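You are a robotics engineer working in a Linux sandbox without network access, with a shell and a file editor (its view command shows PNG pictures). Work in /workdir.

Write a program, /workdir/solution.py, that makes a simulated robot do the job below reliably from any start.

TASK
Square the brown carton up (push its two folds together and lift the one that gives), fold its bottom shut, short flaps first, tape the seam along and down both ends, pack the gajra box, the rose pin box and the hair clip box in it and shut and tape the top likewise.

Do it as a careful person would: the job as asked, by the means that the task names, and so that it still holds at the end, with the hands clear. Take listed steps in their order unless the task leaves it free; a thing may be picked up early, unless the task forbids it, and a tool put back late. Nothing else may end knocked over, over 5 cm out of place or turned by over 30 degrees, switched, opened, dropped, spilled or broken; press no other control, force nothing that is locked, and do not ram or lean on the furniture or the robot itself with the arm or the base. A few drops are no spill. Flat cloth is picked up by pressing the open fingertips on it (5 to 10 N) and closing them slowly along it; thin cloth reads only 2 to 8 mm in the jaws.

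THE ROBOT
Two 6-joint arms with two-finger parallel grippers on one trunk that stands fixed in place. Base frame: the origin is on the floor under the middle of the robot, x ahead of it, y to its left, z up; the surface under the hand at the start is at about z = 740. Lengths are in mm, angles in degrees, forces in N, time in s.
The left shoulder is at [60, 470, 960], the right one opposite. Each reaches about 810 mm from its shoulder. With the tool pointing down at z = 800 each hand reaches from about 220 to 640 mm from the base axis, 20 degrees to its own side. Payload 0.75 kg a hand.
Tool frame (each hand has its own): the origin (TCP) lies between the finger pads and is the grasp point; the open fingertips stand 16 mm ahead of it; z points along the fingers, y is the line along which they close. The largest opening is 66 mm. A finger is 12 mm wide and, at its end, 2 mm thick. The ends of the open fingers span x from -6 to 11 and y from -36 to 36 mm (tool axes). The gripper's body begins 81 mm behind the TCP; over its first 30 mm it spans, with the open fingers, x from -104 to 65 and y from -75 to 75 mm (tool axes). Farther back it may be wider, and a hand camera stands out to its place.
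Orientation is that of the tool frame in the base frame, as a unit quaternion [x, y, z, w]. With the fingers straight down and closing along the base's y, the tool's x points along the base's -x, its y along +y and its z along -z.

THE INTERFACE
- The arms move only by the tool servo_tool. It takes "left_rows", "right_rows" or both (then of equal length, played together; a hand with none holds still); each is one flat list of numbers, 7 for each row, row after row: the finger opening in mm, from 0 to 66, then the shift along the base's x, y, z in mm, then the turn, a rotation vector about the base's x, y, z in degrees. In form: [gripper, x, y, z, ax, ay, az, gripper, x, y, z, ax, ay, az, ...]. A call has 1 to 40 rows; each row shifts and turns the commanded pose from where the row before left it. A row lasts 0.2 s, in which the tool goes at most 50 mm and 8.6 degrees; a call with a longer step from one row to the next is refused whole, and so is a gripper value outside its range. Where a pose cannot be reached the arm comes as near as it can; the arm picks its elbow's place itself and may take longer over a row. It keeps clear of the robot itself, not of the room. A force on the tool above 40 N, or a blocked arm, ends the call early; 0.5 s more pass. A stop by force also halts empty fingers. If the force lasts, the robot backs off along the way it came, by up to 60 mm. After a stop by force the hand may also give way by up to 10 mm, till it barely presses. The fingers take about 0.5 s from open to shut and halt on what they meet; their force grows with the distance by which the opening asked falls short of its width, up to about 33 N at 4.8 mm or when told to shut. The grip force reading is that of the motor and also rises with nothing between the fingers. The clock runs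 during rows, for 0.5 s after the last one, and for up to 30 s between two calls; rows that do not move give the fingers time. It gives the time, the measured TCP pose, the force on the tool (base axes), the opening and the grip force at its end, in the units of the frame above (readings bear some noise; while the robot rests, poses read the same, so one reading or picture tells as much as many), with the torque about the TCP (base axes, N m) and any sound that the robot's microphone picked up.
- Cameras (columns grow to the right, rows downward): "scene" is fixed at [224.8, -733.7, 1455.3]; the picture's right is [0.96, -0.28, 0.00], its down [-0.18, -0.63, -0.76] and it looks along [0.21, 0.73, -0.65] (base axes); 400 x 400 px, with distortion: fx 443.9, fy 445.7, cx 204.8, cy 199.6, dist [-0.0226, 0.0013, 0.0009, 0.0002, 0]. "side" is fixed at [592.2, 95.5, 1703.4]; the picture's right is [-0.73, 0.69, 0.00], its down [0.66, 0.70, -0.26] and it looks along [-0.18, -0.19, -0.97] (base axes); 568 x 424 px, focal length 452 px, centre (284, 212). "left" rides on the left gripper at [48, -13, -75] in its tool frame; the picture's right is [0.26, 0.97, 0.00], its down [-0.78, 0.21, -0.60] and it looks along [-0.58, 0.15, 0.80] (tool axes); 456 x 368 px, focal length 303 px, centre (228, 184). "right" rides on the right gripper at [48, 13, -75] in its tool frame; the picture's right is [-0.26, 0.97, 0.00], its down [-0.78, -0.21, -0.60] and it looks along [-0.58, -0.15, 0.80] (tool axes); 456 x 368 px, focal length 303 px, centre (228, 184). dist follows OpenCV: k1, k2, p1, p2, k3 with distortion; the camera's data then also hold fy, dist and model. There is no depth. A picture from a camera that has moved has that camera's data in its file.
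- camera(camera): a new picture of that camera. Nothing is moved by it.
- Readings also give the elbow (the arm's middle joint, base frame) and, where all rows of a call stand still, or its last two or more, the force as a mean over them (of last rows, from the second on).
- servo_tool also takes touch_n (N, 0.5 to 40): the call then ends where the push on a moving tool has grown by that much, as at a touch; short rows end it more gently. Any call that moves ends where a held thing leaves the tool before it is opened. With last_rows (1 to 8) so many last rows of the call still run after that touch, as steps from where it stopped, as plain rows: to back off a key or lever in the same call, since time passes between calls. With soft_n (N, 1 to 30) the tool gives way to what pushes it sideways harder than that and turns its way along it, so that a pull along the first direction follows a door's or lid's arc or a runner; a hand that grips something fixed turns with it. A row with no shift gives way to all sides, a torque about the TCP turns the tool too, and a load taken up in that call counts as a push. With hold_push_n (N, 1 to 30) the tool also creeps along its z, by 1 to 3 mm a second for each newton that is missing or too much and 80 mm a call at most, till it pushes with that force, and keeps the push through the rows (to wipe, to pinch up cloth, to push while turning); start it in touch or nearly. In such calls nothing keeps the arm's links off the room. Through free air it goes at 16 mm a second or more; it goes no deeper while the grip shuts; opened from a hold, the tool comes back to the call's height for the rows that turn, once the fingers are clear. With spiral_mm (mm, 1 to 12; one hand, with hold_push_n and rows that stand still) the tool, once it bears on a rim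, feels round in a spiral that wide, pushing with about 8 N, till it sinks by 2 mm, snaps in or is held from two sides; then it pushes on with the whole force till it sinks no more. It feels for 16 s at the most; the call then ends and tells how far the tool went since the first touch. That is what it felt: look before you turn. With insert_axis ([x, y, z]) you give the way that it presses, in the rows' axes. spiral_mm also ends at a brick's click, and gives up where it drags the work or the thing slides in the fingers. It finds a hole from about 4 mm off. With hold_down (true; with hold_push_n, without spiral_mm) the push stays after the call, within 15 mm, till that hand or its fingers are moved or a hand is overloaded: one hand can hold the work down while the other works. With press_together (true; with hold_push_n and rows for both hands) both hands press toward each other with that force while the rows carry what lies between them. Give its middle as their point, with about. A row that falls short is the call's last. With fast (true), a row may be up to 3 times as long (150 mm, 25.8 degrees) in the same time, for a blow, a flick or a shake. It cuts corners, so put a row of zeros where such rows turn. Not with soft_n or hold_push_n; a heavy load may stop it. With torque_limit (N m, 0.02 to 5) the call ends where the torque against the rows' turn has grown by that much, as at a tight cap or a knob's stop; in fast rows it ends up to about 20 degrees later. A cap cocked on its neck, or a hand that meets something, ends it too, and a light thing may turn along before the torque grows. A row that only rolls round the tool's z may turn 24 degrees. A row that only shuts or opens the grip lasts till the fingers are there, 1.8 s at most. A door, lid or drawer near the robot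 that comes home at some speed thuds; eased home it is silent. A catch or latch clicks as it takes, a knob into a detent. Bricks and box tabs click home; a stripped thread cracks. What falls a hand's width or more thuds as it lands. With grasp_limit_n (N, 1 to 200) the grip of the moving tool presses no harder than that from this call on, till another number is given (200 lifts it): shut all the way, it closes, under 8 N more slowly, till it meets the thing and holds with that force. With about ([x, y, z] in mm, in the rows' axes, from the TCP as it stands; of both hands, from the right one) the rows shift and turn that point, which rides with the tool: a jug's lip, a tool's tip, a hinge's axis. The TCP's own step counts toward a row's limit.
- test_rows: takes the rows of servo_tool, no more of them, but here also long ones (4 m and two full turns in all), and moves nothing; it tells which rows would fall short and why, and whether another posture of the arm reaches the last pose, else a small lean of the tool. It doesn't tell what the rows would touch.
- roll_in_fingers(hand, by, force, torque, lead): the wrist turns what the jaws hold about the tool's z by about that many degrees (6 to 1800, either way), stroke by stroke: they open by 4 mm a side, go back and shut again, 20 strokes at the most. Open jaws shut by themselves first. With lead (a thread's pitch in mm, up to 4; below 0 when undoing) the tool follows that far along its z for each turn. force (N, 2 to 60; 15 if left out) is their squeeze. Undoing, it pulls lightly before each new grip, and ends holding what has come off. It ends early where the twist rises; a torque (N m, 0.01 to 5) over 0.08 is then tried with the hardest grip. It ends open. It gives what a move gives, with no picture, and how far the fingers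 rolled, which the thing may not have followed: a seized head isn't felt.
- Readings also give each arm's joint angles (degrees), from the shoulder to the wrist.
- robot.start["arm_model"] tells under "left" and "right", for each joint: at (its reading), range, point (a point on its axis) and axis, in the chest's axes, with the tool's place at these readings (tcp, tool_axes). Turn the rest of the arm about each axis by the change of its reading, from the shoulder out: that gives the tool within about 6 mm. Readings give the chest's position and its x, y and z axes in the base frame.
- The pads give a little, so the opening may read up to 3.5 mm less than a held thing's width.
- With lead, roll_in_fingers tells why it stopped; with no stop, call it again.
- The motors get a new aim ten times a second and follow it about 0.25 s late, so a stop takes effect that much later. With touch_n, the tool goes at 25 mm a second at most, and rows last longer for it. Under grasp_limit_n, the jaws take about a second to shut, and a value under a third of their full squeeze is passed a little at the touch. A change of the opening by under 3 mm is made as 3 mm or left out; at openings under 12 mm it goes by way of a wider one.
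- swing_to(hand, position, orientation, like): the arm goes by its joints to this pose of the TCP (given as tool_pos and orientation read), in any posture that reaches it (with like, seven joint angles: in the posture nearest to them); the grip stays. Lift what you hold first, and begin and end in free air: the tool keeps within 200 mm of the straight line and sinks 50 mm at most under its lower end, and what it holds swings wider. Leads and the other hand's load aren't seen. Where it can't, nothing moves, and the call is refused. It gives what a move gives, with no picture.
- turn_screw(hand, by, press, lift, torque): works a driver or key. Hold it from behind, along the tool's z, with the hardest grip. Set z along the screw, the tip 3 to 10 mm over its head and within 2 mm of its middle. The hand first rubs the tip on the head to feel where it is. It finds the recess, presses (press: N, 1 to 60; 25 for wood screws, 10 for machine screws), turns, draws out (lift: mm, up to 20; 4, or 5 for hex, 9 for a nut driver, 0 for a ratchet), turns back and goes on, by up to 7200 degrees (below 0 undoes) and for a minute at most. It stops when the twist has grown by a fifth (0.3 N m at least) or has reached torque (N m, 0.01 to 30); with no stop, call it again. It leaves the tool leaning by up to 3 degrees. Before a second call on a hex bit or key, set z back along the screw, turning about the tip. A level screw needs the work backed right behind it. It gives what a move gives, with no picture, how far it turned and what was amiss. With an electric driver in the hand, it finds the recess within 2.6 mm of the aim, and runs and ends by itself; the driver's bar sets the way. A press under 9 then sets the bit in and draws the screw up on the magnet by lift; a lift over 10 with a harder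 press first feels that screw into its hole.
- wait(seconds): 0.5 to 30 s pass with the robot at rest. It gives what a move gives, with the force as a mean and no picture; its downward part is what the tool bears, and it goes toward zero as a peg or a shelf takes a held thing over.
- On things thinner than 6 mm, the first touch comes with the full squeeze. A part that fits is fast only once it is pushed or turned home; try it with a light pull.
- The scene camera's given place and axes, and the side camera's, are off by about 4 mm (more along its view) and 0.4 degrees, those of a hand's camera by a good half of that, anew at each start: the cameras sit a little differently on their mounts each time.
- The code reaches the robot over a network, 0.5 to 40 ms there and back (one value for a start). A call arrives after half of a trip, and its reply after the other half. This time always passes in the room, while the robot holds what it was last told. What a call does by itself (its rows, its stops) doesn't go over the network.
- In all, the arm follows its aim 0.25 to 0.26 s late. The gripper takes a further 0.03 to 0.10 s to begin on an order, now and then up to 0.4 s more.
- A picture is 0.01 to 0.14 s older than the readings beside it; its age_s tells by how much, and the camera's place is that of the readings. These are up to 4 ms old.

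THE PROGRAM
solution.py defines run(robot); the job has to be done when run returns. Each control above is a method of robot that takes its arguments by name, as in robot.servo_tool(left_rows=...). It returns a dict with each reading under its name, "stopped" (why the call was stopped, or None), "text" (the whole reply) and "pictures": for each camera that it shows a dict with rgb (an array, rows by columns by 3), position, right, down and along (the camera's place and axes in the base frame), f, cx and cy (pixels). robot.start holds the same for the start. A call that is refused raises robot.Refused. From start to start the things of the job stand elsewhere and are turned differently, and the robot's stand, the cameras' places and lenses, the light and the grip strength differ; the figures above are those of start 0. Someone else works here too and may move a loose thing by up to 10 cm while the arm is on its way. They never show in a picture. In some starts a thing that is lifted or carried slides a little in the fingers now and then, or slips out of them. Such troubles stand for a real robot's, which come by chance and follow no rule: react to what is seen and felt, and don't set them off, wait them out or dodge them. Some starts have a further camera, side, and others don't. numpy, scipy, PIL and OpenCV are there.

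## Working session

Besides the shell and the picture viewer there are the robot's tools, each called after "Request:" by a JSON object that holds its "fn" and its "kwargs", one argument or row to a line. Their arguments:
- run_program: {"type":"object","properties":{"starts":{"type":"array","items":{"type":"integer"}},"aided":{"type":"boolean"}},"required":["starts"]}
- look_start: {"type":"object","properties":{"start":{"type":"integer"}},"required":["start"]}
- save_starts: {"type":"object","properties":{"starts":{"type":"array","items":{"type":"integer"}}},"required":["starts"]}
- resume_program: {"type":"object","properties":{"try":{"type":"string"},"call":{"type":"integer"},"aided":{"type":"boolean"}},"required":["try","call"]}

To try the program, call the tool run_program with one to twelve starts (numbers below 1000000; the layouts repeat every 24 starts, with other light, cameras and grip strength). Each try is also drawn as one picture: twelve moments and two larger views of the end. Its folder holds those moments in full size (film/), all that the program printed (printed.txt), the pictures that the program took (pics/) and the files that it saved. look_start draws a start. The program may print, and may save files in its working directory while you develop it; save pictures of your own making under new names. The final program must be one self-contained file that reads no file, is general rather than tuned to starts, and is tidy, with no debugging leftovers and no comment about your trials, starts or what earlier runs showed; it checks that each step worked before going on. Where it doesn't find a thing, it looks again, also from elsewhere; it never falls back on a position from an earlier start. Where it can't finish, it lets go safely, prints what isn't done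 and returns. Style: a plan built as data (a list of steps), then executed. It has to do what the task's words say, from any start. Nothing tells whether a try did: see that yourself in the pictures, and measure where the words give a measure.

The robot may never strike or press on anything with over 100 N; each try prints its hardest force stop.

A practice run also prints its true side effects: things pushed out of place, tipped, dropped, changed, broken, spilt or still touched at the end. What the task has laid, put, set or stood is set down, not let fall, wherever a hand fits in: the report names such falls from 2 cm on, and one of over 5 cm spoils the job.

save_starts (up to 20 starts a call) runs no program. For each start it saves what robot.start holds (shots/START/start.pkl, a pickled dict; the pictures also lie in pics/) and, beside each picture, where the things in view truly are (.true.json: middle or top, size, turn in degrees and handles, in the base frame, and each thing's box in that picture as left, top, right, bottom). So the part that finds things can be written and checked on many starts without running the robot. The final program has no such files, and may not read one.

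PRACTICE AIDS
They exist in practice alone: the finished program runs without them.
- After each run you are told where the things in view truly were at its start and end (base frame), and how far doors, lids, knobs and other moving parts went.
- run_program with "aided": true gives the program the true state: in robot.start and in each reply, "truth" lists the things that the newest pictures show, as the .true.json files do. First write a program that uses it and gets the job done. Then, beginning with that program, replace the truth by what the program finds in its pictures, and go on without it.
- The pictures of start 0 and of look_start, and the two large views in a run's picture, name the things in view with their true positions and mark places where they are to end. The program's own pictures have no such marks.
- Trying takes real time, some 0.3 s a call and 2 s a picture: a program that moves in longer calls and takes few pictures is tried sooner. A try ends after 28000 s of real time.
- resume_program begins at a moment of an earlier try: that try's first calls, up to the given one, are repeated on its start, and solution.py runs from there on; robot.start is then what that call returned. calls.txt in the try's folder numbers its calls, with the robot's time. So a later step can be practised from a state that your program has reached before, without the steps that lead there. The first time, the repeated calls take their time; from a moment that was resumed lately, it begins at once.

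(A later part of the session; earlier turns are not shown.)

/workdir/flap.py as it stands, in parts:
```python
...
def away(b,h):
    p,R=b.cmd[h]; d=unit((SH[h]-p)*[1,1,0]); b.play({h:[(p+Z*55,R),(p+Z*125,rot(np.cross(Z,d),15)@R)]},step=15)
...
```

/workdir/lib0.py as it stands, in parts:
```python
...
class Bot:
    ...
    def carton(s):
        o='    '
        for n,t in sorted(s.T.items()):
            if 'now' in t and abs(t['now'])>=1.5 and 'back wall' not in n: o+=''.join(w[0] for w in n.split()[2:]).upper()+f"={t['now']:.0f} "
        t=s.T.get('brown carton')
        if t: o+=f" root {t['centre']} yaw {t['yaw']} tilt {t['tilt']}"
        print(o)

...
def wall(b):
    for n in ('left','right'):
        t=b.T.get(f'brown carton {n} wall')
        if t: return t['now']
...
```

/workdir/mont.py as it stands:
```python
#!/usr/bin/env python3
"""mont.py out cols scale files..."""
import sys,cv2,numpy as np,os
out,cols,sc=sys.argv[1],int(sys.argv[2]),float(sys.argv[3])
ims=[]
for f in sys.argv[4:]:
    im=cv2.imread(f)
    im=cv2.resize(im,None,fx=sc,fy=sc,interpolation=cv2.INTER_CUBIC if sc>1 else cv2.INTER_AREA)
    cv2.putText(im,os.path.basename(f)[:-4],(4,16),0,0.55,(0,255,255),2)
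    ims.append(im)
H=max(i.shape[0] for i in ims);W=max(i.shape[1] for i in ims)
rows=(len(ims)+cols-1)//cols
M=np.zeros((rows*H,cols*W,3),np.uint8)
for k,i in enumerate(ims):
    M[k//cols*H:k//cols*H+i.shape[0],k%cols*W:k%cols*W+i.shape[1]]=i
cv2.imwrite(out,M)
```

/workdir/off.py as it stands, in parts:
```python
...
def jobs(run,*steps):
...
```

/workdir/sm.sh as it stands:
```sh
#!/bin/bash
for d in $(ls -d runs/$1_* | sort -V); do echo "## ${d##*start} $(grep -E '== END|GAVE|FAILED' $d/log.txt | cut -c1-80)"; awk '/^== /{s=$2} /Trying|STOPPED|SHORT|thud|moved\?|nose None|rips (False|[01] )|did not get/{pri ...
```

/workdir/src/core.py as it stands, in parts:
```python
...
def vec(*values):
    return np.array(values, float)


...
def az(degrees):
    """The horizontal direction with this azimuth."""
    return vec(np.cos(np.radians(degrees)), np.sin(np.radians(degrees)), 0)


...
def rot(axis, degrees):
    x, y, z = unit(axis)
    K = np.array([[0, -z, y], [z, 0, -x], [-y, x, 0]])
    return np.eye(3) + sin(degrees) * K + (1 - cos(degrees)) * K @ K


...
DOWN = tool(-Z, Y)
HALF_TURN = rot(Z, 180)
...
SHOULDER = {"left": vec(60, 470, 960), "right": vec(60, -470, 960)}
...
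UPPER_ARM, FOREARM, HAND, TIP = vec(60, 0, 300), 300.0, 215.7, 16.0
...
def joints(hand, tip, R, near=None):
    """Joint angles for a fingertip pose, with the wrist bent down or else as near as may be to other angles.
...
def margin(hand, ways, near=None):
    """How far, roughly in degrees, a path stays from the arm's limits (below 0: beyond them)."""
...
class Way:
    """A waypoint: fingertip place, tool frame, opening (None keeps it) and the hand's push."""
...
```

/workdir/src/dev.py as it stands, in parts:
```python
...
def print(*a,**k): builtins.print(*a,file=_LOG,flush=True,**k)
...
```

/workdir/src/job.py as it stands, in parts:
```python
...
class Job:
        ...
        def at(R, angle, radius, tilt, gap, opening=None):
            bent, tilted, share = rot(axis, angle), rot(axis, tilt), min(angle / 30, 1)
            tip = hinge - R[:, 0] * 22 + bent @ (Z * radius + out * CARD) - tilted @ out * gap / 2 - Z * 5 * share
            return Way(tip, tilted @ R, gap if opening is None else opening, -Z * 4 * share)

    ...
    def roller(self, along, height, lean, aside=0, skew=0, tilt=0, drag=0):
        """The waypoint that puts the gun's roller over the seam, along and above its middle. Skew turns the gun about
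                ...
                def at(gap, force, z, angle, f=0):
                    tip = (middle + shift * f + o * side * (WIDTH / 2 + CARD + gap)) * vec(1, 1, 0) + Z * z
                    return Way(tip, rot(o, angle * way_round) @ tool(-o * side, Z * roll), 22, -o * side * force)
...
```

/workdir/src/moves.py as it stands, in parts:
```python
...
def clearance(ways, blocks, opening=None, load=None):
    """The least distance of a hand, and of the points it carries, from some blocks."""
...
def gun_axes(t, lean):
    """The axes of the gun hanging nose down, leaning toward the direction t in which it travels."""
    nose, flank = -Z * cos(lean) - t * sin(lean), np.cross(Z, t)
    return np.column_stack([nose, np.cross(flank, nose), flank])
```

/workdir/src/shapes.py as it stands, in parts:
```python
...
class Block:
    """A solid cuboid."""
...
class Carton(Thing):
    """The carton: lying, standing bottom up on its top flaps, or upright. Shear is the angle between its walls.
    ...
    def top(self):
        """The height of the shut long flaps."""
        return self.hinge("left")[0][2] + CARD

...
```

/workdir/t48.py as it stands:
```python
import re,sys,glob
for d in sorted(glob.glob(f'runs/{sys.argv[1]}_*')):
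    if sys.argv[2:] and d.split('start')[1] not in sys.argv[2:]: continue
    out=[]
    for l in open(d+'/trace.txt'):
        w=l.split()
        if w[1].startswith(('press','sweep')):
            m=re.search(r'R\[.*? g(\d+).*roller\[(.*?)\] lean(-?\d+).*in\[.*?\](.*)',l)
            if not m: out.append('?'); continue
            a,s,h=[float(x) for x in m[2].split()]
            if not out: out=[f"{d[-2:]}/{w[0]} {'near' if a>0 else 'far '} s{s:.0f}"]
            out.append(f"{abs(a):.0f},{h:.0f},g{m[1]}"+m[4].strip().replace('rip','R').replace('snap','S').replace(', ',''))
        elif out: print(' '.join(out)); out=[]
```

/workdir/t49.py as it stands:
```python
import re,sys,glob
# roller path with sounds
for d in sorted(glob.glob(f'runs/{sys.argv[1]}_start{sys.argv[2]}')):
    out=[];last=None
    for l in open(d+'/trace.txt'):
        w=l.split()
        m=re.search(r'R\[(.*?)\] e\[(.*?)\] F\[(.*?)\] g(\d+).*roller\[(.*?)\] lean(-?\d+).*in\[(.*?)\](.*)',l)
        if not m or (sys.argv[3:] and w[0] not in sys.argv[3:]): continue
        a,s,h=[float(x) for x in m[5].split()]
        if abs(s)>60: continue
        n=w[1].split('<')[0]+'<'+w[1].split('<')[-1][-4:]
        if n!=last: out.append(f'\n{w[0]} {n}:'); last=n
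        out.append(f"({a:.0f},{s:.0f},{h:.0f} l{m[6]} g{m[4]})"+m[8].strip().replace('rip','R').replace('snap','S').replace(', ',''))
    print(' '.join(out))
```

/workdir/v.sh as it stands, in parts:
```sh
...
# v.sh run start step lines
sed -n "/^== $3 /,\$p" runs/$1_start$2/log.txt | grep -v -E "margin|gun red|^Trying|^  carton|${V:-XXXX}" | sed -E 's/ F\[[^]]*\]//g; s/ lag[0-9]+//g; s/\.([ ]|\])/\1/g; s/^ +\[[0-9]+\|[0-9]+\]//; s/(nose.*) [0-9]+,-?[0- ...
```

```bash
cd /workdir && sed -n 150,330p src/core.py; cat src/moves.py
```

```text
    def lever(point, force):
        return np.sum(np.cross(point - places, force) * axes, axis=1) / 1000

    elbow, wrist = places[2], places[3]
    weight = (lever(wrist + R[:, 2] * 80, -Z) + lever((elbow + wrist) / 2, -Z) * vec(0, 1, 1, 0, 0, 0)
              + lever(elbow, -Z) * vec(0, 1.5, 0, 0, 0, 0))
    return SAG * weight - np.degrees(lever(tip, push) / STIFFNESS)


class Way:
    """A waypoint: fingertip place, tool frame, opening (None keeps it) and the hand's push."""

    def __init__(self, tip, R, grip=None, push=(0, 0, 0)):
        self.tip, self.R, self.grip, self.push = np.asarray(tip, float), R, grip, np.asarray(push, float)

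    def shifted(self, by, grip=None, push=(0, 0, 0)):
        return Way(self.tip + by, self.R, grip, push)

    def toward(self, end, share):
        return Way(self.tip + (end.tip - self.tip) * share, slerp(self.R, end.R, share),
                   self.grip if end.grip is None else end.grip, self.push + (end.push - self.push) * share)


class Trouble(Exception):
    """A step did not work."""


class Rig:
    """Moves the fingertips along waypoints, making up for the joints' zero errors, sag and friction."""

    def __init__(self, robot):
        self.robot = robot
        self.reading = robot.start
        self.sent, self.goal, self.q, self.aim, self.slack = {}, {}, {}, {}, {}
        self.zero = {hand: np.zeros(6) for hand in HANDS}
        self.relaxed, self.rips, self.stop = set(), 0, ""
        for hand in HANDS:
            self.restart(hand, 66.0)
            self.sent[hand] = (vec(*self.reading[hand + "_tool_pos"]) + Z * 8, DOWN)

    def note(self, reply):
        self.reading = reply
        self.rips += reply.get("heard", "").count("rip")
        return reply

    def read_angles(self, hand):
        R = Rotation.from_quat(self.reading[hand + "_orientation"]).as_matrix()
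        rough = np.delete(vec(*self.reading[hand + "_joint angles"]), 2)
        return joints(hand, vec(*self.reading[hand + "_tool_pos"]) + R[:, 2] * TIP, R, rough)

    def angles(self, hand):
        return self.read_angles(hand) + self.zero[hand]

    def pose(self, hand):
        return chain(hand, self.angles(hand))[:2]

    def set_zero(self, hand, zero):
        self.q[hand], self.zero[hand] = self.q[hand] + zero - self.zero[hand], zero
        self.goal[hand] = Way(*chain(hand, self.q[hand])[:2], self.goal[hand].grip)

    def force(self, hand):
        return vec(*self.reading.get(hand + "_mean force", self.reading[hand + "_ft_force"]))

    def lag(self, hand):
        return self.pose(hand)[0] - self.goal[hand].tip

    def width(self, hand):
        return self.reading[hand + "_grip_width"]

    def restart(self, hand, grip, push=(0, 0, 0)):
        """Reckons a hand's command from its measured pose."""
        goal = self.goal[hand] = Way(*self.pose(hand), grip, push)
        q = self.q[hand] = self.angles(hand)
        self.aim[hand], self.slack[hand] = q - self.zero[hand] - give(hand, q, goal.push), np.zeros(6)
        self.sent[hand] = self.command(hand, goal)

    def halt(self, *moved):
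        """A stop ends both hands' push. Those that did not move are sent to their goals again with the next move."""
        goals, self.relaxed = dict(self.goal), set(HANDS)
        for hand in HANDS:
            self.restart(hand, goals[hand].grip)
        self.goal.update({hand: goals[hand] for hand in HANDS if hand not in moved})

    def fall_short(self):
        """Takes back the commands that an arm could not follow. Returns whether they missed by only a little."""
        worst, self.q = 0, {hand: self.angles(hand) for hand in HANDS}
        for hand, mm, turn in re.findall(r"(\w+) hand out of reach.*short by (\S+) mm and (\S+)", self.reading["text"]):
            (p, R), goal = self.sent[hand], self.goal[hand]
            self.restart(hand, goal.grip, goal.push)
            shift, twist = self.sent[hand][0] - p, rvec(self.sent[hand][1] @ R.T)
            self.sent[hand] = (p + at_most(shift, float(mm)), rmat(at_most(twist, float(turn))) @ R)
            worst = max(worst, float(mm) + 2 * float(turn))
        return worst < 16

    def lost_grip(self, widths):
        """Whether fingers that were shut on something of these widths now close further."""
        self.note(self.robot.wait(seconds=1.5))
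        return any(self.goal[hand].grip == 0 and width > 1 and self.width(hand) < max(0.6 * width, width - 9, 1)
                   for hand, width in widths.items())

    def command(self, hand, way):
        """The TCP pose to ask for so that the hand gets to this waypoint."""
        q = self.q[hand] = joints(hand, way.tip, way.R, self.q[hand])
        aim = q - self.zero[hand] - give(hand, q, way.push)
        self.slack[hand] = np.clip(self.slack[hand] + (aim - self.aim[hand]) / 0.4, -1, 1)
        self.aim[hand] = aim
        tip, R = chain(hand, aim + FRICTION * self.slack[hand] * (abs(q[4]) > 8))[:2]
        return tip - R[:, 2] * TIP, R

    def subdivide(self, paths, step, turn):
        """The hands' waypoints side by side, in steps of a row's length."""
        plan, starts = [], self.goal
        for i in range(max(map(len, paths.values()))):
            ends = {hand: path[min(i, len(path) - 1)] for hand, path in paths.items()}
            count = 1 + int(max(max(np.linalg.norm(end.tip - starts[hand].tip) / step,
                                    np.linalg.norm(rvec(end.R @ starts[hand].R.T)) / turn)
                                for hand, end in ends.items()) - 1e-6)
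            plan += [{hand: starts[hand].toward(end, (j + 1) / count) for hand, end in ends.items()}
                     for j in range(count)]
            starts = plan[-1]
        return plan

    def play(self, plan, options):
        """Plays as much of a plan as fits in one call. Returns the rest of it."""
        rows, trail = {hand: [] for hand in (*self.relaxed, *plan[0])}, []
        while plan and len(trail) < 35:
            self.goal.update(plan[0])
            plan, ends = plan[1:], {hand: self.command(hand, self.goal[hand]) for hand in rows}
            steps = {hand: (p - self.sent[hand][0], rvec(R @ self.sent[hand][1].T)) for hand, (p, R) in ends.items()}
            parts = 1 + int((np.linalg.norm(list(steps.values()), axis=2) / (48, 8.3)).max())
            for _ in range(parts):
                for hand, (shift, turn) in steps.items():
                    rows[hand] += np.r_[self.goal[hand].grip, shift / parts, turn / parts].tolist()
                    self.sent[hand] = (self.sent[hand][0] + shift / parts, rmat(turn / parts) @ self.sent[hand][1])
                trail.append((plan, dict(self.goal), dict(self.sent)))
        reply = self.note(self.robot.servo_tool(**{hand + "_rows": rows[hand] for hand in rows}, **options))
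        self.stop = reply["stopped"] or "".join(str(reply[key]) for key in reply if "out of reach" in key)
        row = re.search(r"row (\d+)", self.stop)
        plan, self.goal, self.sent = trail[:int(row[1]) if row else None][-1]
        self.relaxed = set()
        return plan

    def move(self, step=30, turn=6, rest=0, free=0, options=None, **paths):
        """Plays each hand's waypoints, together. A free move also corrects that share of what the model missed.
        Returns whether it ran to its end. It goes on where a row fell a little short or a grip only gave a little."""
        plan = self.subdivide({hand: path if isinstance(path, list) else [path] for hand, path in paths.items()},
                              step, turn)
        plan += plan[-1:] * rest
        while plan:
            widths = {hand: self.width(hand) for hand in paths}
            plan = self.play(plan, options or {})
            if self.reading["stopped"]:
                if "left the tool" not in self.stop or self.lost_grip(widths):
                    self.halt(*paths)
                    return False
                self.halt()
            elif self.stop and not self.fall_short():
                return False
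        for hand in paths if free and not self.stop else ():
            (tip, R), goal, (p, S) = self.pose(hand), self.goal[hand], self.sent[hand]
            miss = tip - R[:, 2] * TIP - goal.tip + goal.R[:, 2] * TIP
            self.sent[hand] = (p + miss * free, S @ slerp(np.eye(3), goal.R.T @ R, free))
        return True

    def swing(self, hand, q, push=(0, 0, 0)):
        """Goes by the joints to a posture; unlike a move, this can pass the straight wrist."""
        self.q[hand], goal = q, Way(*chain(hand, q)[:2], self.goal[hand].grip, push)
        p, R = self.command(hand, goal)
        self.note(self.robot.swing_to(hand=hand, position=p.tolist(), like=np.insert(self.aim[hand], 2, 0).tolist(),
                                      orientation=Rotation.from_matrix(R).as_quat().tolist()))
        self.sent[hand], self.goal[hand] = (p, R), goal
        if self.reading["stopped"]:
            self.halt(hand)
            raise Trouble(self.reading["stopped"].split(";")[0])

    def shift(self, hand, by, grip=None, **how):
        return self.move(**{hand: self.goal[hand].shifted(by, grip)}, **how)

    def grip(self, hand, opening, rest=3):
        goal = self.goal[hand]
        return self.move(**{hand: goal.shifted(0, opening, goal.push)}, rest=rest)

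# ---------------------------------------------------------------- planning free moves


def clearance(ways, blocks, opening=None, load=None):
    """The least distance of a hand, and of the points it carries, from some blocks."""
    points = []
    for way in ways:
        opening = opening if way.grip is None else way.grip
        local = hand_points(opening or 0) if load is None else np.r_[hand_points(opening or 0), load]
        points.append(way.tip + local @ way.R.T)
    return min([block.distance(np.concatenate(points)).min() for block in blocks], default=np.inf)


def ease(hand, ways, blocks):
    """Up to 24 for a path that keeps off the arm's limits and the blocks; 0 where it cannot be taken."""
    room = min(clearance(densely(ways), blocks), 12)
    play = min(margin(hand, ways), 12) if room > 0 else 0
    return room + play if play > 0 else 0


def choose(hand, options, blocks=()):
    """Of (cost, waypoints, result) options, the result that is easiest for its cost."""
    best = (-np.inf, None)
    for cost, ways, result in sorted(options, key=lambda option: option[0]):
        if 24 - cost <= best[0]:
            break
        value = ease(hand, ways, blocks)
        if value and value - cost > best[0]:
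            best = (value - cost, result)
    return best[1]


def joint_path(hand, stops):
    """Joint angles in small steps through these postures."""
    path = []
    for a, b in zip(stops, stops[1:]):
        count = 1 + int(np.abs((b - a) / vec(4, 5, 5, 7, 7, 7)).max())
        path += [a + (b - a) * t for t in np.arange(1, count + 1) / count]
    return path


def route(hand, first, last, blocks, opening, load=None):
    """Postures to pass between two postures so as to keep clear of the blocks."""
    def lifted(q, height):
        tip, R = chain(hand, q)[:2]
        return joints(hand, tip + Z * height, R, q)

    def room(path):
        return clearance([Way(*chain(hand, q)[:2]) for q in path], blocks, opening, load)

    enough, best = min(25, room([first, last]) - 3), (-np.inf, [first, last])
    for up, over, back in sorted(product((0, 50, 110, 180), (0, 50, 110, 180), (0, 15, 35)),
                                 key=lambda option: option[0] + option[1] + 6 * option[2]):
        a, b = lifted(first, up), lifted(last, over)
        stops = [first, a, (a + b) / 2 - vec(0, back, 0, 0, 0, 0), b, last]
        if all(np.all(np.abs(q - stop)[3:] < 45) and q[4] < max(122, stop[4] + 1) for q, stop in ((a, first), (b, last))):
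            best = max(best, (room(joint_path(hand, stops)), stops), key=lambda option: option[0])
        if best[0] >= enough:
            break
    return best[1]


def touch_down(way):
    """Waypoints that ease a hand down onto something hard and then build up its push."""
    return ([way.shifted(Z * height, way.grip) for height in range(15, -1, -3)]
            + [way.shifted(0, way.grip, way.push * share) for share in (0.3, 0.65, 1)])


def viewpoint(hand, target, R, distance):
    """The waypoint from which a hand's camera has a place in the middle of its picture."""
    return Way(target - R @ (SIGHT[hand] * distance + LENS[hand]), R, 66)


def box_grip(box, tilt=0, along=0, side=0, depth=20):
    """The fingertips' pose for holding a box across its width."""
    return Way(box.at(along, 0, box.foot + box.size[2] - depth), rot(az(box.yaw), side) @ leaning(az(box.yaw), tilt))


def in_hand(thing, way):
    """The corners of a thing that is gripped at a waypoint, in the tool's axes."""
    return (thing.corners() - way.tip) @ way.R


def carried(way, frame):
    """A function that gives the waypoint for other places of a frame (origin, axes) that is fixed to the hand."""
    tip, R = frame[1].T @ (way.tip - frame[0]), frame[1].T @ way.R
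    return lambda origin, axes, **more: Way(origin + axes @ tip, axes @ R, **more)


def wall_frame(carton):
    """The frame of the long wall by which the carton is stood up and carried."""
    (hinge, out), k = carton.hinge("right"), carton.frame()[3]
    return hinge, np.column_stack([np.cross(out, k), out, k])


def gun_grip(gun):
    """The fingertips' pose for holding the lying gun by its handle."""
    tip, R = gun.at(-43, -18, TABLE + 3), rot(Z, gun.yaw) @ DOWN @ HALF_TURN
    roll = joints("right", tip, R)[5]
    return Way(tip, R @ rot(Z, np.clip(roll, -167, 167) - roll), 55)


def handle_grip(pad, yaw, roll, tilt, side=0):
    """The fingertips' pose that puts the pads at a place on the fallen gun's handle."""
    R = rot(az(yaw), side) @ leaning(az(yaw), tilt) @ rot(Z, roll)
    return Way(pad + R[:, 2] * 20, R)


def with_gun(way):
    """The nearest waypoint that the right arm reaches while it carries the gun."""
    wrist = way.tip - way.R[:, 2] * HAND - SHOULDER["right"]
    out, roll = np.hypot(*wrist[:2]), joints("right", way.tip, way.R)[5]
    shift = np.clip(out, 280, np.sqrt(575**2 - wrist[2]**2)) - out
    return Way(way.tip + level(wrist) * shift, way.R @ rot(Z, np.clip(roll, -160, 160) - roll), 0, GUN_WEIGHT)


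def gun_axes(t, lean):
    """The axes of the gun hanging nose down, leaning toward the direction t in which it travels."""
    nose, flank = -Z * cos(lean) - t * sin(lean), np.cross(Z, t)
    return np.column_stack([nose, np.cross(flank, nose), flank])
```

```bash
cd /workdir && grep -n "GUN_WEIGHT =\|ROLLER\b.*=\|CREEP.*=" src/*.py | head; for s in 53 60; do grep -E "^13 (press|roll)" runs/123_start$s/trace.txt | head -32 | tail -22 | sed -E 's/L\[.*lag[0-9]+ R/R/; s/ sh.* roller/ /; s/\[[0-9]+\|[0-9]+\]//; s/<[a-z_]+//' | cut -c4-170; done; ./sm.sh 123 40 | grep -v "gap on" | grep -vE "rips (False|[01] )" | head -70
```

```text
src/job.py:5:CREEP = 12.0  # mm by which pressing on the seam swings the gun's roller to the right, as it pivots in the fingers
src/shapes.py:7:GUN_WEIGHT, ROLLER = Z * 3.3, 12.0
roll  R[232 26 1135] e[3 -3 -2] F[1 0 -6] g22 lag40 T 365,-52,159 [104. -8. 44.] lean24 sw-4 tw1 rel[-1. 0. -0.] in[-192. 32. -17.]  
roll  R[530 -107 1136] e[4 -4 2] F[-3 -2 -4] g22 lag49 T 365,-52,159 [-145. 0. 37.] lean-0 sw4 tw-1 rel[0. 0. 0.] in[-193. 29. -21.] snap 
roll_wall  R[574 -94 1066] e[3 -4 4] F[-5 0 -4] g22 lag50 T 365,-52,159 [-146. 2. -20.] lean-11 sw-4 tw-2 rel[0. -0. -0.] in[-192. 28. -22.]  
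press  R[548 -83 1058] e[3 -2 -4] F[5 1 -5] g22 lag54 T 365,-52,159 [-116. -1. -27.] lean-12 sw-5 tw-3 rel[0. 0. -0.] in[-192. 29. -22.]  
press  R[550 -88 1062] e[8 -8 -3] F[6 0 -5] g22 lag49 T 365,-52,159 [-115. -3. -22.] lean-13 sw-4 tw-2 rel[0. -0. -2.] in[-192. 29. -22.]  
press  R[551 -89 1062] e[14 -15 -4] F[6 -1 -5] g23 lag46 T 365,-52,159 [-116. -1. -22.] lean-13 sw-4 tw-1 rel[-0. -1. -4.] in[-192. 28. -22.]  
press  R[549 -85 1063] e[16 -17 -3] F[7 0 -5] g24 lag44 T 365,-52,159 [-116. 2. -24.] lean-12 sw-4 tw-1 rel[0. -1. -9.] in[-193. 29. -22.] rip 
press  R[546 -83 1045] e[14 -15 4] F[5 -1 -3] g24 lag30 T 365,-52,159 [-115. 5. -43.] lean-11 sw-3 tw-1 rel[-0. -1. -9.] in[-193. 29. -22.] rip 
roll  R[575 -95 1065] e[4 -4 3] F[-4 -1 -4] g22 lag50 T 365,-52,159 [-148. 29. -27.] lean-10 sw5 tw-1 rel[0. -9. -1.] in[-194. 29. -23.]  
roll  R[352 -41 1153] e[3 -1 -3] F[3 2 -4] g22 lag41 T 365,-52,159 [-6. 30. 52.] lean16 sw13 tw-1 rel[-2. -9. -1.] in[-195. 31. -20.] snap 
roll  R[100 53 1069] e[0 -3 -1] F[0 -3 -3] g22 lag34 T 365,-52,159 [134. 19. 37.] lean61 sw10 tw-5 rel[-2. -10. -0.] in[-194. 36. -18.]  
roll_wall  R[107 65 1009] e[3 -3 1] F[-1 -2 -4] g22 lag36 T 365,-52,159 [132. 17. -24.] lean60 sw6 tw-5 rel[-2. -9. 0.] in[-194. 35. -19.]  
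press  R[122 59 1006] e[-3 -2 -2] F[-2 3 -5] g22 lag44 T 365,-52,159 [117. 19. -29.] lean59 sw7 tw-5 rel[-2. -9. 1.] in[-194. 35. -18.]  
press  R[126 59 1007] e[-8 -1 -2] F[-3 3 -5] g22 lag49 T 365,-52,159 [117. 20. -32.] lean57 sw7 tw-6 rel[-2. -9. 3.] in[-194. 35. -18.]  
press  R[133 57 1008] e[-10 -1 -2] F[-3 4 -6] g23 lag51 T 365,-52,159 [119. 21. -42.] lean53 sw7 tw-6 rel[-1. -10. 7.] in[-195. 35. -19.]  
press  R[138 56 1008] e[-13 0 -3] F[-4 4 -5] g24 lag54 T 365,-52,159 [118. 21. -47.] lean52 sw7 tw-5 rel[-3. -8. 12.] in[-196. 34. -19.]  
press  R[141 54 1009] e[-18 2 -2] F[-6 5 -4] g26 lag59 T 365,-52,159 [117. 22. -50.] lean50 sw7 tw-5 rel[-3. -8. 17.] in[-198. 34. -19.]  
press  R[140 53 1009] e[-31 4 -1] F[-8 5 -6] g29 lag72 T 365,-52,159 [117. 23. -51.] lean50 sw8 tw-6 rel[-3. -8. 22.] in[-199. 34. -19.]  
press  R[138 52 1008] e[-35 5 -2] F[-9 5 -5] g29 lag76 T 365,-52,159 [118. 23. -52.] lean50 sw8 tw-7 rel[-3. -8. 23.] in[-199. 34. -19.]  
press  R[138 51 1008] e[-35 6 -1] F[-9 7 -6] g29 lag77 T 365,-52,159 [118. 24. -52.] lean50 sw8 tw-7 rel[-3. -8. 23.] in[-200. 34. -19.]  
press  R[146 48 1008] e[-27 4 -2] F[-7 6 -6] g29 lag68 T 374,-54,160 [118. 23. -52.] lean50 sw6 tw-4 rel[-3. -7. 23.] in[-199. 34. -19.]  
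roll  R[105 66 1007] e[1 -3 -1] F[0 -2 -2] g28 lag34 T 374,-54,160 [193. 19. -75.] lean40 sw4 tw-0 rel[-3. -8. 21.] in[-200. 34. -19.]  
roll  R[540 -55 1132] e[2 -3 0] F[-4 -2 -5] g22 lag36 T 370,-16,160 [-141. 5. 37.] lean0 sw0 tw-1 rel[1. 4. 0.] in[-189. 32. -16.] snap 
roll_wall  R[579 -57 1063] e[2 -2 3] F[-5 -2 -4] g22 lag36 T 370,-16,160 [-142. 9. -21.] lean-11 sw-2 tw-0 rel[0. 4. -0.] in[-189. 32. -16.]  
press  R[555 -49 1053] e[4 -3 -7] F[5 1 -5] g22 lag49 T 370,-16,160 [-115. 7. -30.] lean-12 sw-3 tw-0 rel[-0. 4. -0.] in[-190. 32. -16.]  
press  R[556 -51 1060] e[9 -7 -6] F[6 2 -6] g22 lag48 T 370,-16,160 [-116. 7. -23.] lean-12 sw-2 tw1 rel[-0. 3. -3.] in[-190. 32. -16.]  
press  R[556 -52 1061] e[13 -13 -5] F[7 1 -5] g23 lag48 T 370,-16,160 [-116. 7. -23.] lean-12 sw-2 tw1 rel[0. 3. -6.] in[-190. 32. -16.]  
press  R[554 -51 1060] e[16 -16 -6] F[8 1 -4] g24 lag50 T 370,-16,160 [-116. 10. -26.] lean-11 sw-2 tw2 rel[ 0. 2. -10.] in[-191. 32. -16.]  
press  R[553 -48 1061] e[17 -17 -5] F[8 0 -5] g25 lag50 T 370,-16,160 [-114. 14. -26.] lean-11 sw-1 tw2 rel[ 0. 2. -14.] in[-192. 32. -16.] rip 
press  R[551 -48 1046] e[16 -17 5] F[5 -1 -3] g26 lag29 T 370,-16,160 [-114. 14. -41.] lean-10 sw-1 tw2 rel[-0. 2. -14.] in[-192. 33. -16.] rip 
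roll  R[579 -57 1063] e[2 -2 2] F[-4 -1 -4] g22 lag36 T 370,-16,160 [-140. 30. -28.] lean-11 sw4 tw1 rel[-0. -3. -1.] in[-195. 32. -17.]  
roll  R[363 10 1150] e[2 0 -4] F[3 3 -4] g22 lag37 T 370,-16,160 [-2. 29. 47.] lean15 sw7 tw-0 rel[-1. -3. -0.] in[-195. 33. -17.] snap 
roll  R[110 99 1067] e[0 -1 -1] F[1 -3 -3] g22 lag27 T 370,-16,160 [134. 20. 31.] lean60 sw5 tw-2 rel[-0. -4. 1.] in[-195. 35. -19.]  
roll_wall  R[112 105 1008] e[-1 -1 1] F[0 0 -3] g22 T 370,-16,160 [134. 18. -26.] lean60 sw3 tw-2 rel[1. -3. 0.] in[-194. 35. -19.]  
press  R[129 98 1004] e[-5 -1 -3] F[-2 3 -6] g22 lag38 T 370,-16,160 [117. 16. -32.] lean59 sw3 tw-2 rel[0. -4. 1.] in[-195. 35. -19.]  
press  R[134 97 1006] e[-8 1 -3] F[-2 4 -6] g22 lag40 T 370,-16,160 [116. 15. -35.] lean57 sw2 tw-1 rel[-0. -2. 3.] in[-195. 35. -19.]  
press  R[142 95 1007] e[-10 1 -3] F[-2 4 -6] g23 lag41 T 370,-16,160 [117. 15. -44.] lean53 sw2 tw-1 rel[-1. -2. 7.] in[-196. 35. -19.]  
press  R[147 92 1007] e[-13 1 -2] F[-4 4 -7] g25 lag42 T 370,-16,160 [118. 16. -50.] lean50 sw2 tw-1 rel[-2. -2. 13.] in[-197. 34. -19.]  
press  R[148 92 1008] e[-20 3 -1] F[-5 5 -6] g27 lag47 T 370,-16,160 [117. 16. -52.] lean50 sw2 tw-1 rel[-2. -1. 18.] in[-199. 34. -19.]  
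press  R[145 91 1005] e[-35 6 -3] F[-8 7 -6] g30 lag61 T 370,-16,160 [119. 17. -55.] lean49 sw3 tw-3 rel[-2. -1. 24.] in[-199. 34. -18.]  
press  R[144 89 1006] e[-37 7 -3] F[-8 7 -7] g30 lag63 T 370,-16,160 [116. 15. -53.] lean50 sw3 tw-3 rel[-2. -1. 24.] in[-200. 34. -19.]  
press  R[143 88 1007] e[-38 7 -3] F[-9 8 -7] g30 lag63 T 370,-16,160 [118. 14. -53.] lean50 sw4 tw-3 rel[-2. -1. 24.] in[-199. 34. -19.]  
press  R[143 88 1007] e[-38 7 -3] F[-9 8 -7] g30 lag63 T 370,-16,160 [118. 14. -53.] lean50 sw4 tw-3 rel[-2. -1. 24.] in[-199. 34. -19.]  
roll  R[113 105 1008] e[0 -1 1] F[1 -3 -2] g28 lag25 T 370,-16,160 [185. 14. -75.] lean39 sw2 tw1 rel[-2. -1. 22.] in[-200. 33. -19.]  
## 51 == END [1882|796] T 372,-10,161 sh91 f90,90,90,90
## 52 == END [2392|1028] T 374,-16,163 sh90 f90,90,90,90
22: Trying to pack the hair clip box: the hair clip box could not be gripped.
## 53 == END [2949|1320] T 419,-47,167 sh90 f90,90,90,90
13: Trying to shut and tape the bottom: the tape does not stick to the near wall.
## 54 == END [2421|1052] T 372,-16,162 sh91 f90,90,90,90
30: STOPPED stopped in row 22 (right hand): the held thing left the tool
30: Trying to shut and tape the top: stopped in row 22 (right hand): the held thing left the tool.
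32: STOPPED stopped in row 12 (right hand): the held thing left the tool
32: Trying to shut and tape the top: stopped in row 12 (right hand): the held thing left the tool.
## 55 == END [1770|759] T 379,-16,162 sh91 f90,90,90,90
20: Trying to pack the gajra box: neither hand gets at the gajra box.
19: STOPPED stopped in row 6 (left hand): the held thing left the tool
19: Trying to pack the gajra box: stopped in row 6 (left hand): the held thing left the tool.
## 56 !! FAILED RuntimeError('the right hand cannot get at the fallen gun') ['run:2334
14: STOPPED stopped (right hand): the held thing left the tool
14: Trying to shut and tape the bottom: stopped (right hand): the held thing left the tool.
10: Trying to shut and tape the bottom: the right hand cannot get at the fallen gun.
10: Trying to shut and tape the bottom: the right hand cannot get at the fallen gun.
10: Trying to shut and tape the bottom: the right hand cannot get at the fallen gun.
10: Trying to shut and tape the bottom: the right hand cannot get at the fallen gun.
## 57 == END [2269|965] T 377,-10,162 sh90 f90,90,90,90
14: STOPPED stopped in row 8 (right hand): the held thing left the tool
14: Trying to shut and tape the bottom: stopped in row 8 (right hand): the held thing left the tool.
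24: STOPPED stopped in row 6 (right hand): the held thing left the tool
24: Trying to pack the rose pin box: stopped in row 6 (right hand): the held thing left the tool.
30: STOPPED stopped in row 27 (right hand): the held thing left the tool
30: Trying to shut and tape the top: stopped in row 27 (right hand): the held thing left the tool.
## 58 == END [2306|1030] T 378,-13,161 sh91 f90,90,90,90
32: STOPPED stopped in row 14 (right hand): the held thing left the tool
32: Trying to shut and tape the top: stopped in row 14 (right hand): the held thing left the tool.
3: STOPPED stopped in row 5 (left hand): the held thing left the tool
3: Trying to square the carton up: stopped in row 5 (left hand): the held thing left the tool.
12: STOPPED stopped in row 18 (right hand): the held thing left the tool
12: Trying to shut and tape the bottom: stopped in row 18 (right hand): the held thing left the tool.
30: STOPPED stopped in row 19 (right hand): the held thing left the tool
30: Trying to shut and tape the top: stopped in row 19 (right hand): the held thing left the tool.
30: STOPPED stopped in row 18 (right hand): the held thing left the tool
30: Trying to shut and tape the top: stopped in row 18 (right hand): the held thing left the tool.
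## 60 == END [2960|1307] T 380,-8,161 sh90 f90,90,90,90
13: Trying to shut and tape the bottom: the tape does not stick to the near wall.
## 61 == END [2172|950] T 383,-26,161 sh91 f90,90,90,90
20: Trying to pack the gajra box: the gajra box has slipped out.
30: STOPPED stopped in row 8 (right hand): the held thing left the tool
30: Trying to shut and tape the top: stopped in row 8 (right hand): the held thing left the tool.
30: STOPPED stopped in row 7 (right hand): the force on the tool passed its limit at 53 N 
30: Trying to shut and tape the top: stopped in row 7 (right hand): the force on the tool passed its limit at 53 N 
## 62 !! FAILED RuntimeError('stopped in row 5 (right hand): the held thing left the t
13: Trying to shut and tape the bottom: the tape does not stick to the near wall.
12: HEARD thud
12: STOPPED stopped in row 5 (right hand): the held thing left the tool
12: Trying to shut and tape the bottom: stopped in row 5 (right hand): the held thing left the tool.
13: Trying to shut and tape the bottom: the tape does not stick to the near wall.
13: Trying to shut and tape the bottom: the tape does not stick to the near wall.
32: STOPPED stopped in row 5 (right hand): the held thing left the tool
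```

```bash
cd /workdir
sed -n 1,149p src/core.py | grep -v "^$" | sed -n '1,22p;68,200p'; sed -n 222,248p src/job.py; grep -n "class Nose" -A24 src/shapes.py; grep -n "def sight_along" -A34 src/eyes.py
```

```text
# ---------------------------------------------------------------- geometry
X, Y, Z = np.eye(3)
HANDS = ("left", "right")
TABLE = 740.0
def vec(*values):
    return np.array(values, float)
def unit(v):
    return np.asarray(v, float) / np.linalg.norm(v)
def at_most(v, length):
    return v * min(1, length / (np.linalg.norm(v) + 1e-9))
def level(v):
    """The horizontal direction of a vector."""
    return unit(vec(v[0], v[1], 0))
def az(degrees):
    """The horizontal direction with this azimuth."""
    return vec(np.cos(np.radians(degrees)), np.sin(np.radians(degrees)), 0)
def azimuth(v):
    return np.degrees(np.arctan2(v[1], v[0]))
def wrap(degrees, period=360):
    return (degrees + period / 2) % period - period / 2
def sin(degrees):
    return np.sin(np.radians(degrees))
    Beyond the reach they are those of the stretched arm."""
    s = MIRROR[hand]
    w = tip - R[:, 2] * HAND - SHOULDER[hand]
    upper = np.linalg.norm(UPPER_ARM)
    d = min(np.linalg.norm(w), upper + FOREARM - 1)
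    at_shoulder = np.degrees(np.arccos((upper**2 + d**2 - FOREARM**2) / (2 * upper * d)))
    at_elbow = np.degrees(np.arccos((upper**2 + FOREARM**2 - d**2) / (2 * upper * FOREARM)))
    crank = np.degrees(np.arctan2(UPPER_ARM[0], UPPER_ARM[2]))
    q2 = 90 - np.degrees(np.arctan2(w[2], np.hypot(w[0], w[1]))) - at_shoulder - crank
    q3 = 180 - at_elbow + crank
    M = (rot(Z, azimuth(w)) @ rot(Y, q2 + q3 - 90)).T @ R @ FLANGE.T
    q4, q6 = np.degrees(np.arctan2([M[1, 0], M[0, 1]], [-M[2, 0], M[0, 2]]))
    q = vec(s * azimuth(w), q2, q3, s * q4, np.degrees(np.arccos(np.clip(M[0, 0], -1, 1))), s * q6)
    if near is None:
        return q
    both = [near + wrap(p - near) for p in (q, q * vec(1, 1, 1, 1, -1, 1) + vec(0, 0, 0, 180, 0, 180))]
    return min(both, key=lambda p: np.abs(p - near).sum())
def densely(ways):
    """The waypoints, with more in between."""
    yield ways[0]
    for a, b in zip(ways, ways[1:]):
        count = 1 + int(max(np.linalg.norm(b.tip - a.tip) / 30, np.linalg.norm(rvec(b.R @ a.R.T)) / 15))
        yield from (a.toward(b, (i + 1) / count) for i in range(count))
def margin(hand, ways, near=None):
    """How far, roughly in degrees, a path stays from the arm's limits (below 0: beyond them)."""
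    least = np.inf
    for way in densely(ways):
        q = near = joints(hand, way.tip, way.R, near)
        reach = np.linalg.norm(way.tip - way.R[:, 2] * HAND - SHOULDER[hand])
        least = min(least, (597 - reach) / 2, 68 - q[1], 150 - q[2], 168 - abs(q[3]),
                    116 - q[4], q[4] + 98, abs(q[4]) - 12, 171 - abs(q[5]))
    return least
def give(hand, q, push):
    """Degrees by which the joints yield to the arm's weight and to the hand's push."""
    tip, R, places, axes = chain(hand, q)

    # ------------------------------------------------------------ where the work is done

    def squeeze_spot(self):
        x = min(max(420, self.front + 100), self.leaflet.x - 135)
        return Carton(x, min(self.gun.y + 305, self.edge - 385), -84)

    def fold_spot(self, y=-165):
        y = min(max(y, self.gun.y + 265), self.edge - 275)
        return Carton(min(max(370, self.front + 105), self.leaflet.x - 160), y, FOLD_YAW, "bottom up", 90)

    def pack_spot(self):
        return replace(self.fold_spot(), y=max(self.gun.y + 190, -235), yaw=SEAM_YAW, stance="upright")

    def square_spot(self):
        return Carton(self.fold_spot().x + 10, min(-120, self.edge - 260), -90, "bottom up", self.carton.shear + 6)

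    def seam_spot(self):
        x = min(max(376 if self.packed else 350, self.front + 108), self.leaflet.x - 172)
        return Carton(x, min(-25, self.edge - 185), SEAM_YAW - max(x - 365, 0) / 8, "bottom up", 90)

    def work_area(self):
        flat, seam = self.squeeze_spot(), self.seam_spot()
        return [self.carton.block(0, 0, TABLE, (360, 250, 50)), flat.block(0, 0, TABLE, (360, 250, 50)),
                flat.block(-235, 0, TABLE, (140, 110, 50)), seam.block(0, 0, TABLE, (250, 190, 50))]

    # ------------------------------------------------------------ the small boxes
101:class Nose(Thing):
102-    """The taped nose of the hanging gun. It travels toward yaw and the handle leans that way. The roller lies aside
103-    to the left of x, y, z, and the nose is swung to the left."""
104-    z: float
105-    lean: float
106-    aside: float = 0.0
107-    swing: float = 0.0
108-
109-    def axes(self):
110-        return gun_axes(az(self.yaw), self.lean) @ rot(Y, -self.swing)
111-
112-    def faces(self):
113-        rim = np.array([vec(-100, 5, 0)] + [az(a) * 12.5 for a in range(-85, 96, 30)] + [vec(-100, 15, 0)])
114-        band = np.array([[a + Z * 24, b + Z * 24, b - Z * 24, a - Z * 24] for a, b in zip(rim, rim[1:])])
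115-        return self.at(0, self.aside, self.z) + band @ self.axes().T
116-
117-
118-class Leaflet(Thing):
119-    """The leaning sheet, given by the middle of its foot, with yaw pointing to its back."""
120-
121-    def axes(self):
122-        return rot(Z, self.yaw) @ rot(Y, 36)
123-
124-    def blocks(self):
125-        return [Block(self.at() + self.axes() @ vec(60, 0, 164), self.axes(), (120, 420, 328))]
325:    def sight_along(self, carton):
326-        """Finds the dark line of the seam in the camera of the left hand, which holds the carton's near end.
327-        Returns a function that finds the gun's nose in that camera, measured from the seam."""
328-        empty = self.view("left")
329-        empty.doubt = {}
330-        dark = np.clip(cv2.morphologyEx(empty.log.mean(axis=2), cv2.MORPH_BLACKHAT, np.ones((11, 11))), 0.04, 0.3)
331-        asides = np.array(list(product(np.arange(-20, 20.1, 0.5), repeat=2)))
332-        ends = vec(carton.at(95, 0, carton.top()), carton.at(-70, 0, carton.top())) + asides[..., None] * az(carton.yaw + 90)
333-        score = empty.sample(dark, np.linspace(ends[:, 0], ends[:, 1], 60, axis=1)).mean(axis=1)
334-        far = asides[np.argmax(score - np.abs(asides).sum(axis=1) / 400), 1]
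335-        near = np.ones((5, 5))
336-        brown = cv2.dilate(np.uint8(empty.evidence("tape") > 0), near) > 0
337-
338-        def find(nose):
339-            view = self.view("left")
340-            log = view.log - np.median(view.log - empty.log, axis=(0, 1))
341-            changed = np.maximum(cv2.erode(empty.log, near) - log, log - cv2.dilate(empty.log, near)).max(axis=2) > 0.2
342-            view.clear[changed], view.doubt = 1, {}
343-            sheen = (np.abs(log - empty.log).max(axis=2) > 0.3) & (view.evidence("tape") < 0)
344-            view.origin, view.doubt = view.origin - az(carton.yaw + 90) * far, {"tape": brown & ~changed | sheen}
345-            match = Match([view], nose, 130)
346-            found = max((match.climb(replace(nose, aside=aside, swing=aside / 3.3), 8, keys=("aside", "z", "swing"))
347-                         for aside in range(-75, 76, 25)), key=match.score)
348-            share, area = match.share(found)
349-            return found if share > 0.7 and area > 500 else None
350-        return find
```

```bash
cd /workdir && grep -n "def hand_points" -A12 src/*.py | cut -d- -f3-; grep -n "SEAM_YAW\|FRICTION =\|STIFFNESS\|SAG" src/*.py | head -8; sed -n 22,32p src/job.py; cat > sc7.py <<'E'
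exec(open('off.py').read())
plate=Block(vec(52,0,780),np.eye(3),(240,1400,106))
class J: pass
j=J(); j.gun_hold=Way(vec(-185,35,-20),rot(Y,-8)@DOWN@HALF_TURN)
sw=[]
for tag,job,feed in jobs('123',13,31):
    h=job.gun_hold; sw.append((tag[4:],int(np.degrees(np.arcsin((gun_axes(X,0)@h.R)[2,2]))),int(job.carton.x),int(job.carton.y),int(job.carton.yaw)))
print(sorted({s[0]:s for s in sw}.values()))
q0=vec(20,10,110,-42,-66,28)
for stance,x,y,yaw in(('bottom up',345,-15,160),('bottom up',405,-50,155),('upright',373,-12,162),('upright',419,-47,166)):
  for swing in (-14,-4):
    j.gun_hold=Way(vec(-185,35,-20),rot(Y,swing)@DOWN@HALF_TURN)
    j.carton=Carton(x,y,yaw,stance,90); print(stance,x,y,yaw,'swing',swing)
    for end,leans in((-1,(-12,-25,-35,-45)),(1,(60,68,75))):
        o=[]
        for lean in leans:
          for dip in ((0,) if end<0 else (0,12)):
            ws=[]
            for a,h in((138,30),(138,-50),(110,-50),(110,0)):
                w=Job.roller(j,end*a,h,lean); p=j.carton.at(end*a,0,j.carton.top()+h); D=rot(az(yaw),dip); ws.append(Way(p+D@(w.tip-p),D@w.R,22))
            out=max(np.linalg.norm(w.tip-w.R[:,2]*HAND-SHOULDER['right']) for w in ws)
            o.append(f"{lean}/{dip}: m{margin('right',ws,q0):.0f} "+(f"r{out:.0f} " if end<0 else f"c{clearance(ws,[plate]):.0f} ")+str(joints('right',ws[2].tip,ws[2].R,q0)[2:].astype(int)))
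        print('   ',' | '.join(o))
E
python3 sc7.py
```

```text
src/shapes.py:201:def hand_points(opening):
    """Points on the outside of a gripper, from the fingertips in the tool's axes."""
    points = [(x, side * (opening / 2 + 2 + 0.31 * d), -d) for d in (0, 15, 30, 48, 65)
              for x in (-6 - 0.34 * d, 0, 6 + 0.43 * d) for side in (1, -1)]
    points += [(x, y, -d) for d in (88, 111) for x in (-33, 0, 33) for y in (-75, -38, 0, 38, 75)]
    points += [(65, y, -d) for d in (81, 111) for y in (-25, 0, 25)]
    points += [(x, y, -d) for d in (111, 151) for x in (-55, -108) for y in (-22, 22)]
    points += [(x, y, -d) for d in (165, 216) for x, y in 28 * SIGNS]
    return np.array(points)


def arm_blocks(hand, q):
    """A gripper's fingers, body and cameras, its wrist and its forearm."""
src/core.py:88:STIFFNESS = vec(60, 250, 220, 30, 100, 30)  # N m per radian
src/core.py:89:FRICTION = vec(0.28, 0.57, 0.49, 0.11, 0.10, 0.27)  # degrees that a moving joint trails
src/core.py:90:SAG = vec(0, 1.0, 1.25, 7.0, 5.0, 0)  # degrees per metre of lever
src/core.py:156:    return SAG * weight - np.degrees(lever(tip, push) / STIFFNESS)
src/job.py:4:SEAM_YAW, FOLD_YAW = 162.0, 150.0
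src/job.py:234:        return replace(self.fold_spot(), y=max(self.gun.y + 190, -235), yaw=SEAM_YAW, stance="upright")
src/job.py:241:        return Carton(x, min(-25, self.edge - 185), SEAM_YAW - max(x - 365, 0) / 8, "bottom up", 90)
    # ------------------------------------------------------------ moving

    def obstacles(self, *without):
        things = [self.carton, self.gun, self.leaflet, *self.boxes.values()]
        return self.furniture + [block for thing in things if thing and not any(thing is other for other in without)
                                 for block in thing.blocks()]

    def other_arm(self, hand):
        other = HANDS[hand == "left"]
        return arm_blocks(other, self.rig.q[other])

[('51/13', -1, 342, -5, 160), ('51/31', -1, 372, -12, 159), ('52/13', -10, 352, -5, 162), ('52/31', 0, 378, -15, 162), ('53/13', -6, 392, -31, 166), ('53/31', -7, 415, -48, 166), ('54/13', -4, 379, -22, 164), ('54/31', 1, 373, -19, 161), ('55/13', -19, 358, -19, 161), ('55/31', -12, 375, -14, 160), ('56/13', 2, 355, -13, 157), ('57/13', -2, 365, -12, 157), ('57/31', -6, 378, -10, 161), ('58/13', 0, 368, 2, 158), ('58/31', 0, 378, -9, 159), ('59/13', -16, 360, -10, 161), ('59/31', -3, 383, -17, 164), ('60/13', -4, 366, -2, 159), ('60/31', -4, 378, -9, 160), ('61/13', -2, 367, -7, 158), ('61/31', -1, 383, -26, 160), ('62/13', 3, 342, 1, 158), ('62/31', 4, 357, -14, 164)]
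bottom up 345 -15 160 swing -14
    -12/0: m32 r514 [ 89 -83 -43  80] | -25/0: m29 r538 [ 81 -86 -50  94] | -35/0: m21 r554 [ 74 -87 -55 104] | -45/0: m15 r568 [ 67 -87 -59 113]
    60/0: m36 c74 [112  56 -51 -97] | 60/12: m25 c89 [ 102 -105   38   60] | 68/0: m39 c50 [ 110   56  -56 -102] | 68/12: m29 c65 [ 103 -108   43   58] | 75/0: m34 c28 [ 108   55  -61 -107] | 75/12: m33 c44 [ 103 -111   47   56]
bottom up 345 -15 160 swing -4
    -12/0: m34 r492 [ 94 -64 -48  62] | -25/0: m31 r513 [ 87 -68 -52  77] | -35/0: m25 r527 [ 82 -69 -54  88] | -45/0: m19 r539 [ 76 -70 -57  98]
    60/0: m33 c66 [117  36 -53 -82] | 60/12: m18 c80 [ 109 -131   35   83] | 68/0: m34 c44 [115  37 -57 -89] | 68/12: m22 c58 [ 109 -131   39   77] | 75/0: m36 c24 [114  38 -60 -95] | 75/12: m25 c39 [ 109 -131   42   72]
bottom up 405 -50 155 swing -14
    -12/0: m34 r530 [ 84 -86 -45  83] | -25/0: m21 r555 [ 74 -89 -52  98] | -35/0: m12 r572 [ 67 -90 -56 108] | -45/0: m5 r587 [ 59 -90 -60 118]
    60/0: m34 c74 [114  52 -50 -94] | 60/12: m23 c89 [ 105 -109   36   63] | 68/0: m37 c50 [ 112   52  -56 -100] | 68/12: m27 c65 [ 105 -112   41   61] | 75/0: m35 c28 [ 111   52  -60 -104] | 75/12: m31 c44 [ 105 -115   45   59]
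bottom up 405 -50 155 swing -4
    -12/0: m35 r508 [ 89 -67 -49  65] | -25/0: m28 r531 [ 82 -71 -52  81] | -35/0: m21 r545 [ 75 -72 -55  92] | -45/0: m15 r558 [ 69 -73 -57 102]
    60/0: m31 c66 [119  31 -52 -79] | 60/12: m16 c80 [111  43 -34 -93] | 68/0: m32 c44 [117  33 -56 -87] | 68/12: m20 c58 [111  43 -38 -99] | 75/0: m33 c24 [116  34 -60 -93] | 75/12: m24 c39 [ 111   43  -42 -103]
upright 373 -12 162 swing -14
    -12/0: m27 r528 [ 82 -81 -47  74] | -25/0: m18 r558 [ 70 -86 -53  91] | -35/0: m9 r579 [ 60 -88 -57 104] | -45/0: m-3 r598 [ 49 -89 -61 116]
    60/0: m34 c11 [115  42 -56 -83] | 60/12: m23 c25 [ 107 -124   38   79] | 68/0: m31 c-13 [113  44 -61 -90] | 68/12: m29 c1 [ 107 -124   44   75] | 75/0: m26 c-35 [110  45 -65 -95] | 75/12: m30 c-20 [ 106 -125   49   71]
upright 373 -12 162 swing -4
    -12/0: m25 r510 [ 86 -64 -53  59] | -25/0: m18 r537 [ 76 -68 -55  76] | -35/0: m11 r555 [ 68 -71 -57  88] | -45/0: m3 r573 [ 60 -73 -58 100]
    60/0: m30 c3 [119  24 -61 -71] | 60/12: m19 c17 [112  30 -40 -80] | 68/0: m31 c-19 [117  27 -64 -79] | 68/12: m21 c-5 [112  32 -44 -87] | 75/0: m27 c-39 [115  28 -67 -86] | 75/12: m21 c-25 [111  33 -48 -93]
upright 419 -47 166 swing -14
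    -12/0: m10 r576 [ 65 -92 -55  85] | -25/0: m-7 r611 [ 46 -96 -61 105] | -35/0: m-19 r635 [  17 -101  -67  127] | -45/0: m-29 r656 [ 17 -98 -70 133]
    60/0: m21 c11 [129  25 -58 -71] | 60/12: m18 c25 [121  33 -38 -84] | 68/0: m22 c-13 [127  28 -64 -79] | 68/12: m23 c1 [121  35 -45 -90] | 75/0: m22 c-35 [125  30 -69 -84] | 75/12: m24 c-20 [122  35 -51 -94]
upright 419 -47 166 swing -4
    -12/0: m16 r559 [ 70 -76 -58  71] | -25/0: m4 r590 [ 55 -80 -60  90] | -35/0: m-10 r610 [ 42 -83 -61 106] | -45/0: m-16 r630 [ 17 -88 -62 127]
    60/0: m19 c3 [130   7 -66 -63] | 60/12: m18 c17 [124   9 -43 -66] | 68/0: m19 c-19 [129  11 -70 -71] | 68/12: m24 c-5 [124  13 -48 -75] | 75/0: m20 c-39 [128  13 -73 -78] | 75/12: m24 c-25 [125  15 -53 -82]
```

```bash
cd /workdir && cat > t50.py <<'E'
exec(open('off.py').read())
fs=[]
for run in sys.argv[1:]:
  seen=set()
  for tag,job,feed in jobs(run,13,31):
    if tag in seen: continue
    seen.add(tag)
    ks=[k for k,x in enumerate(feed.SH) if k>=feed.i and x[0]<=feed.end]
    fs+=[feed.fs[k] for k in ks[6:9]]
print(*fs)
E
python3 mont.py m.png 3 1 $(python3 t50.py 123_start60)
```

```text
(no output)
```

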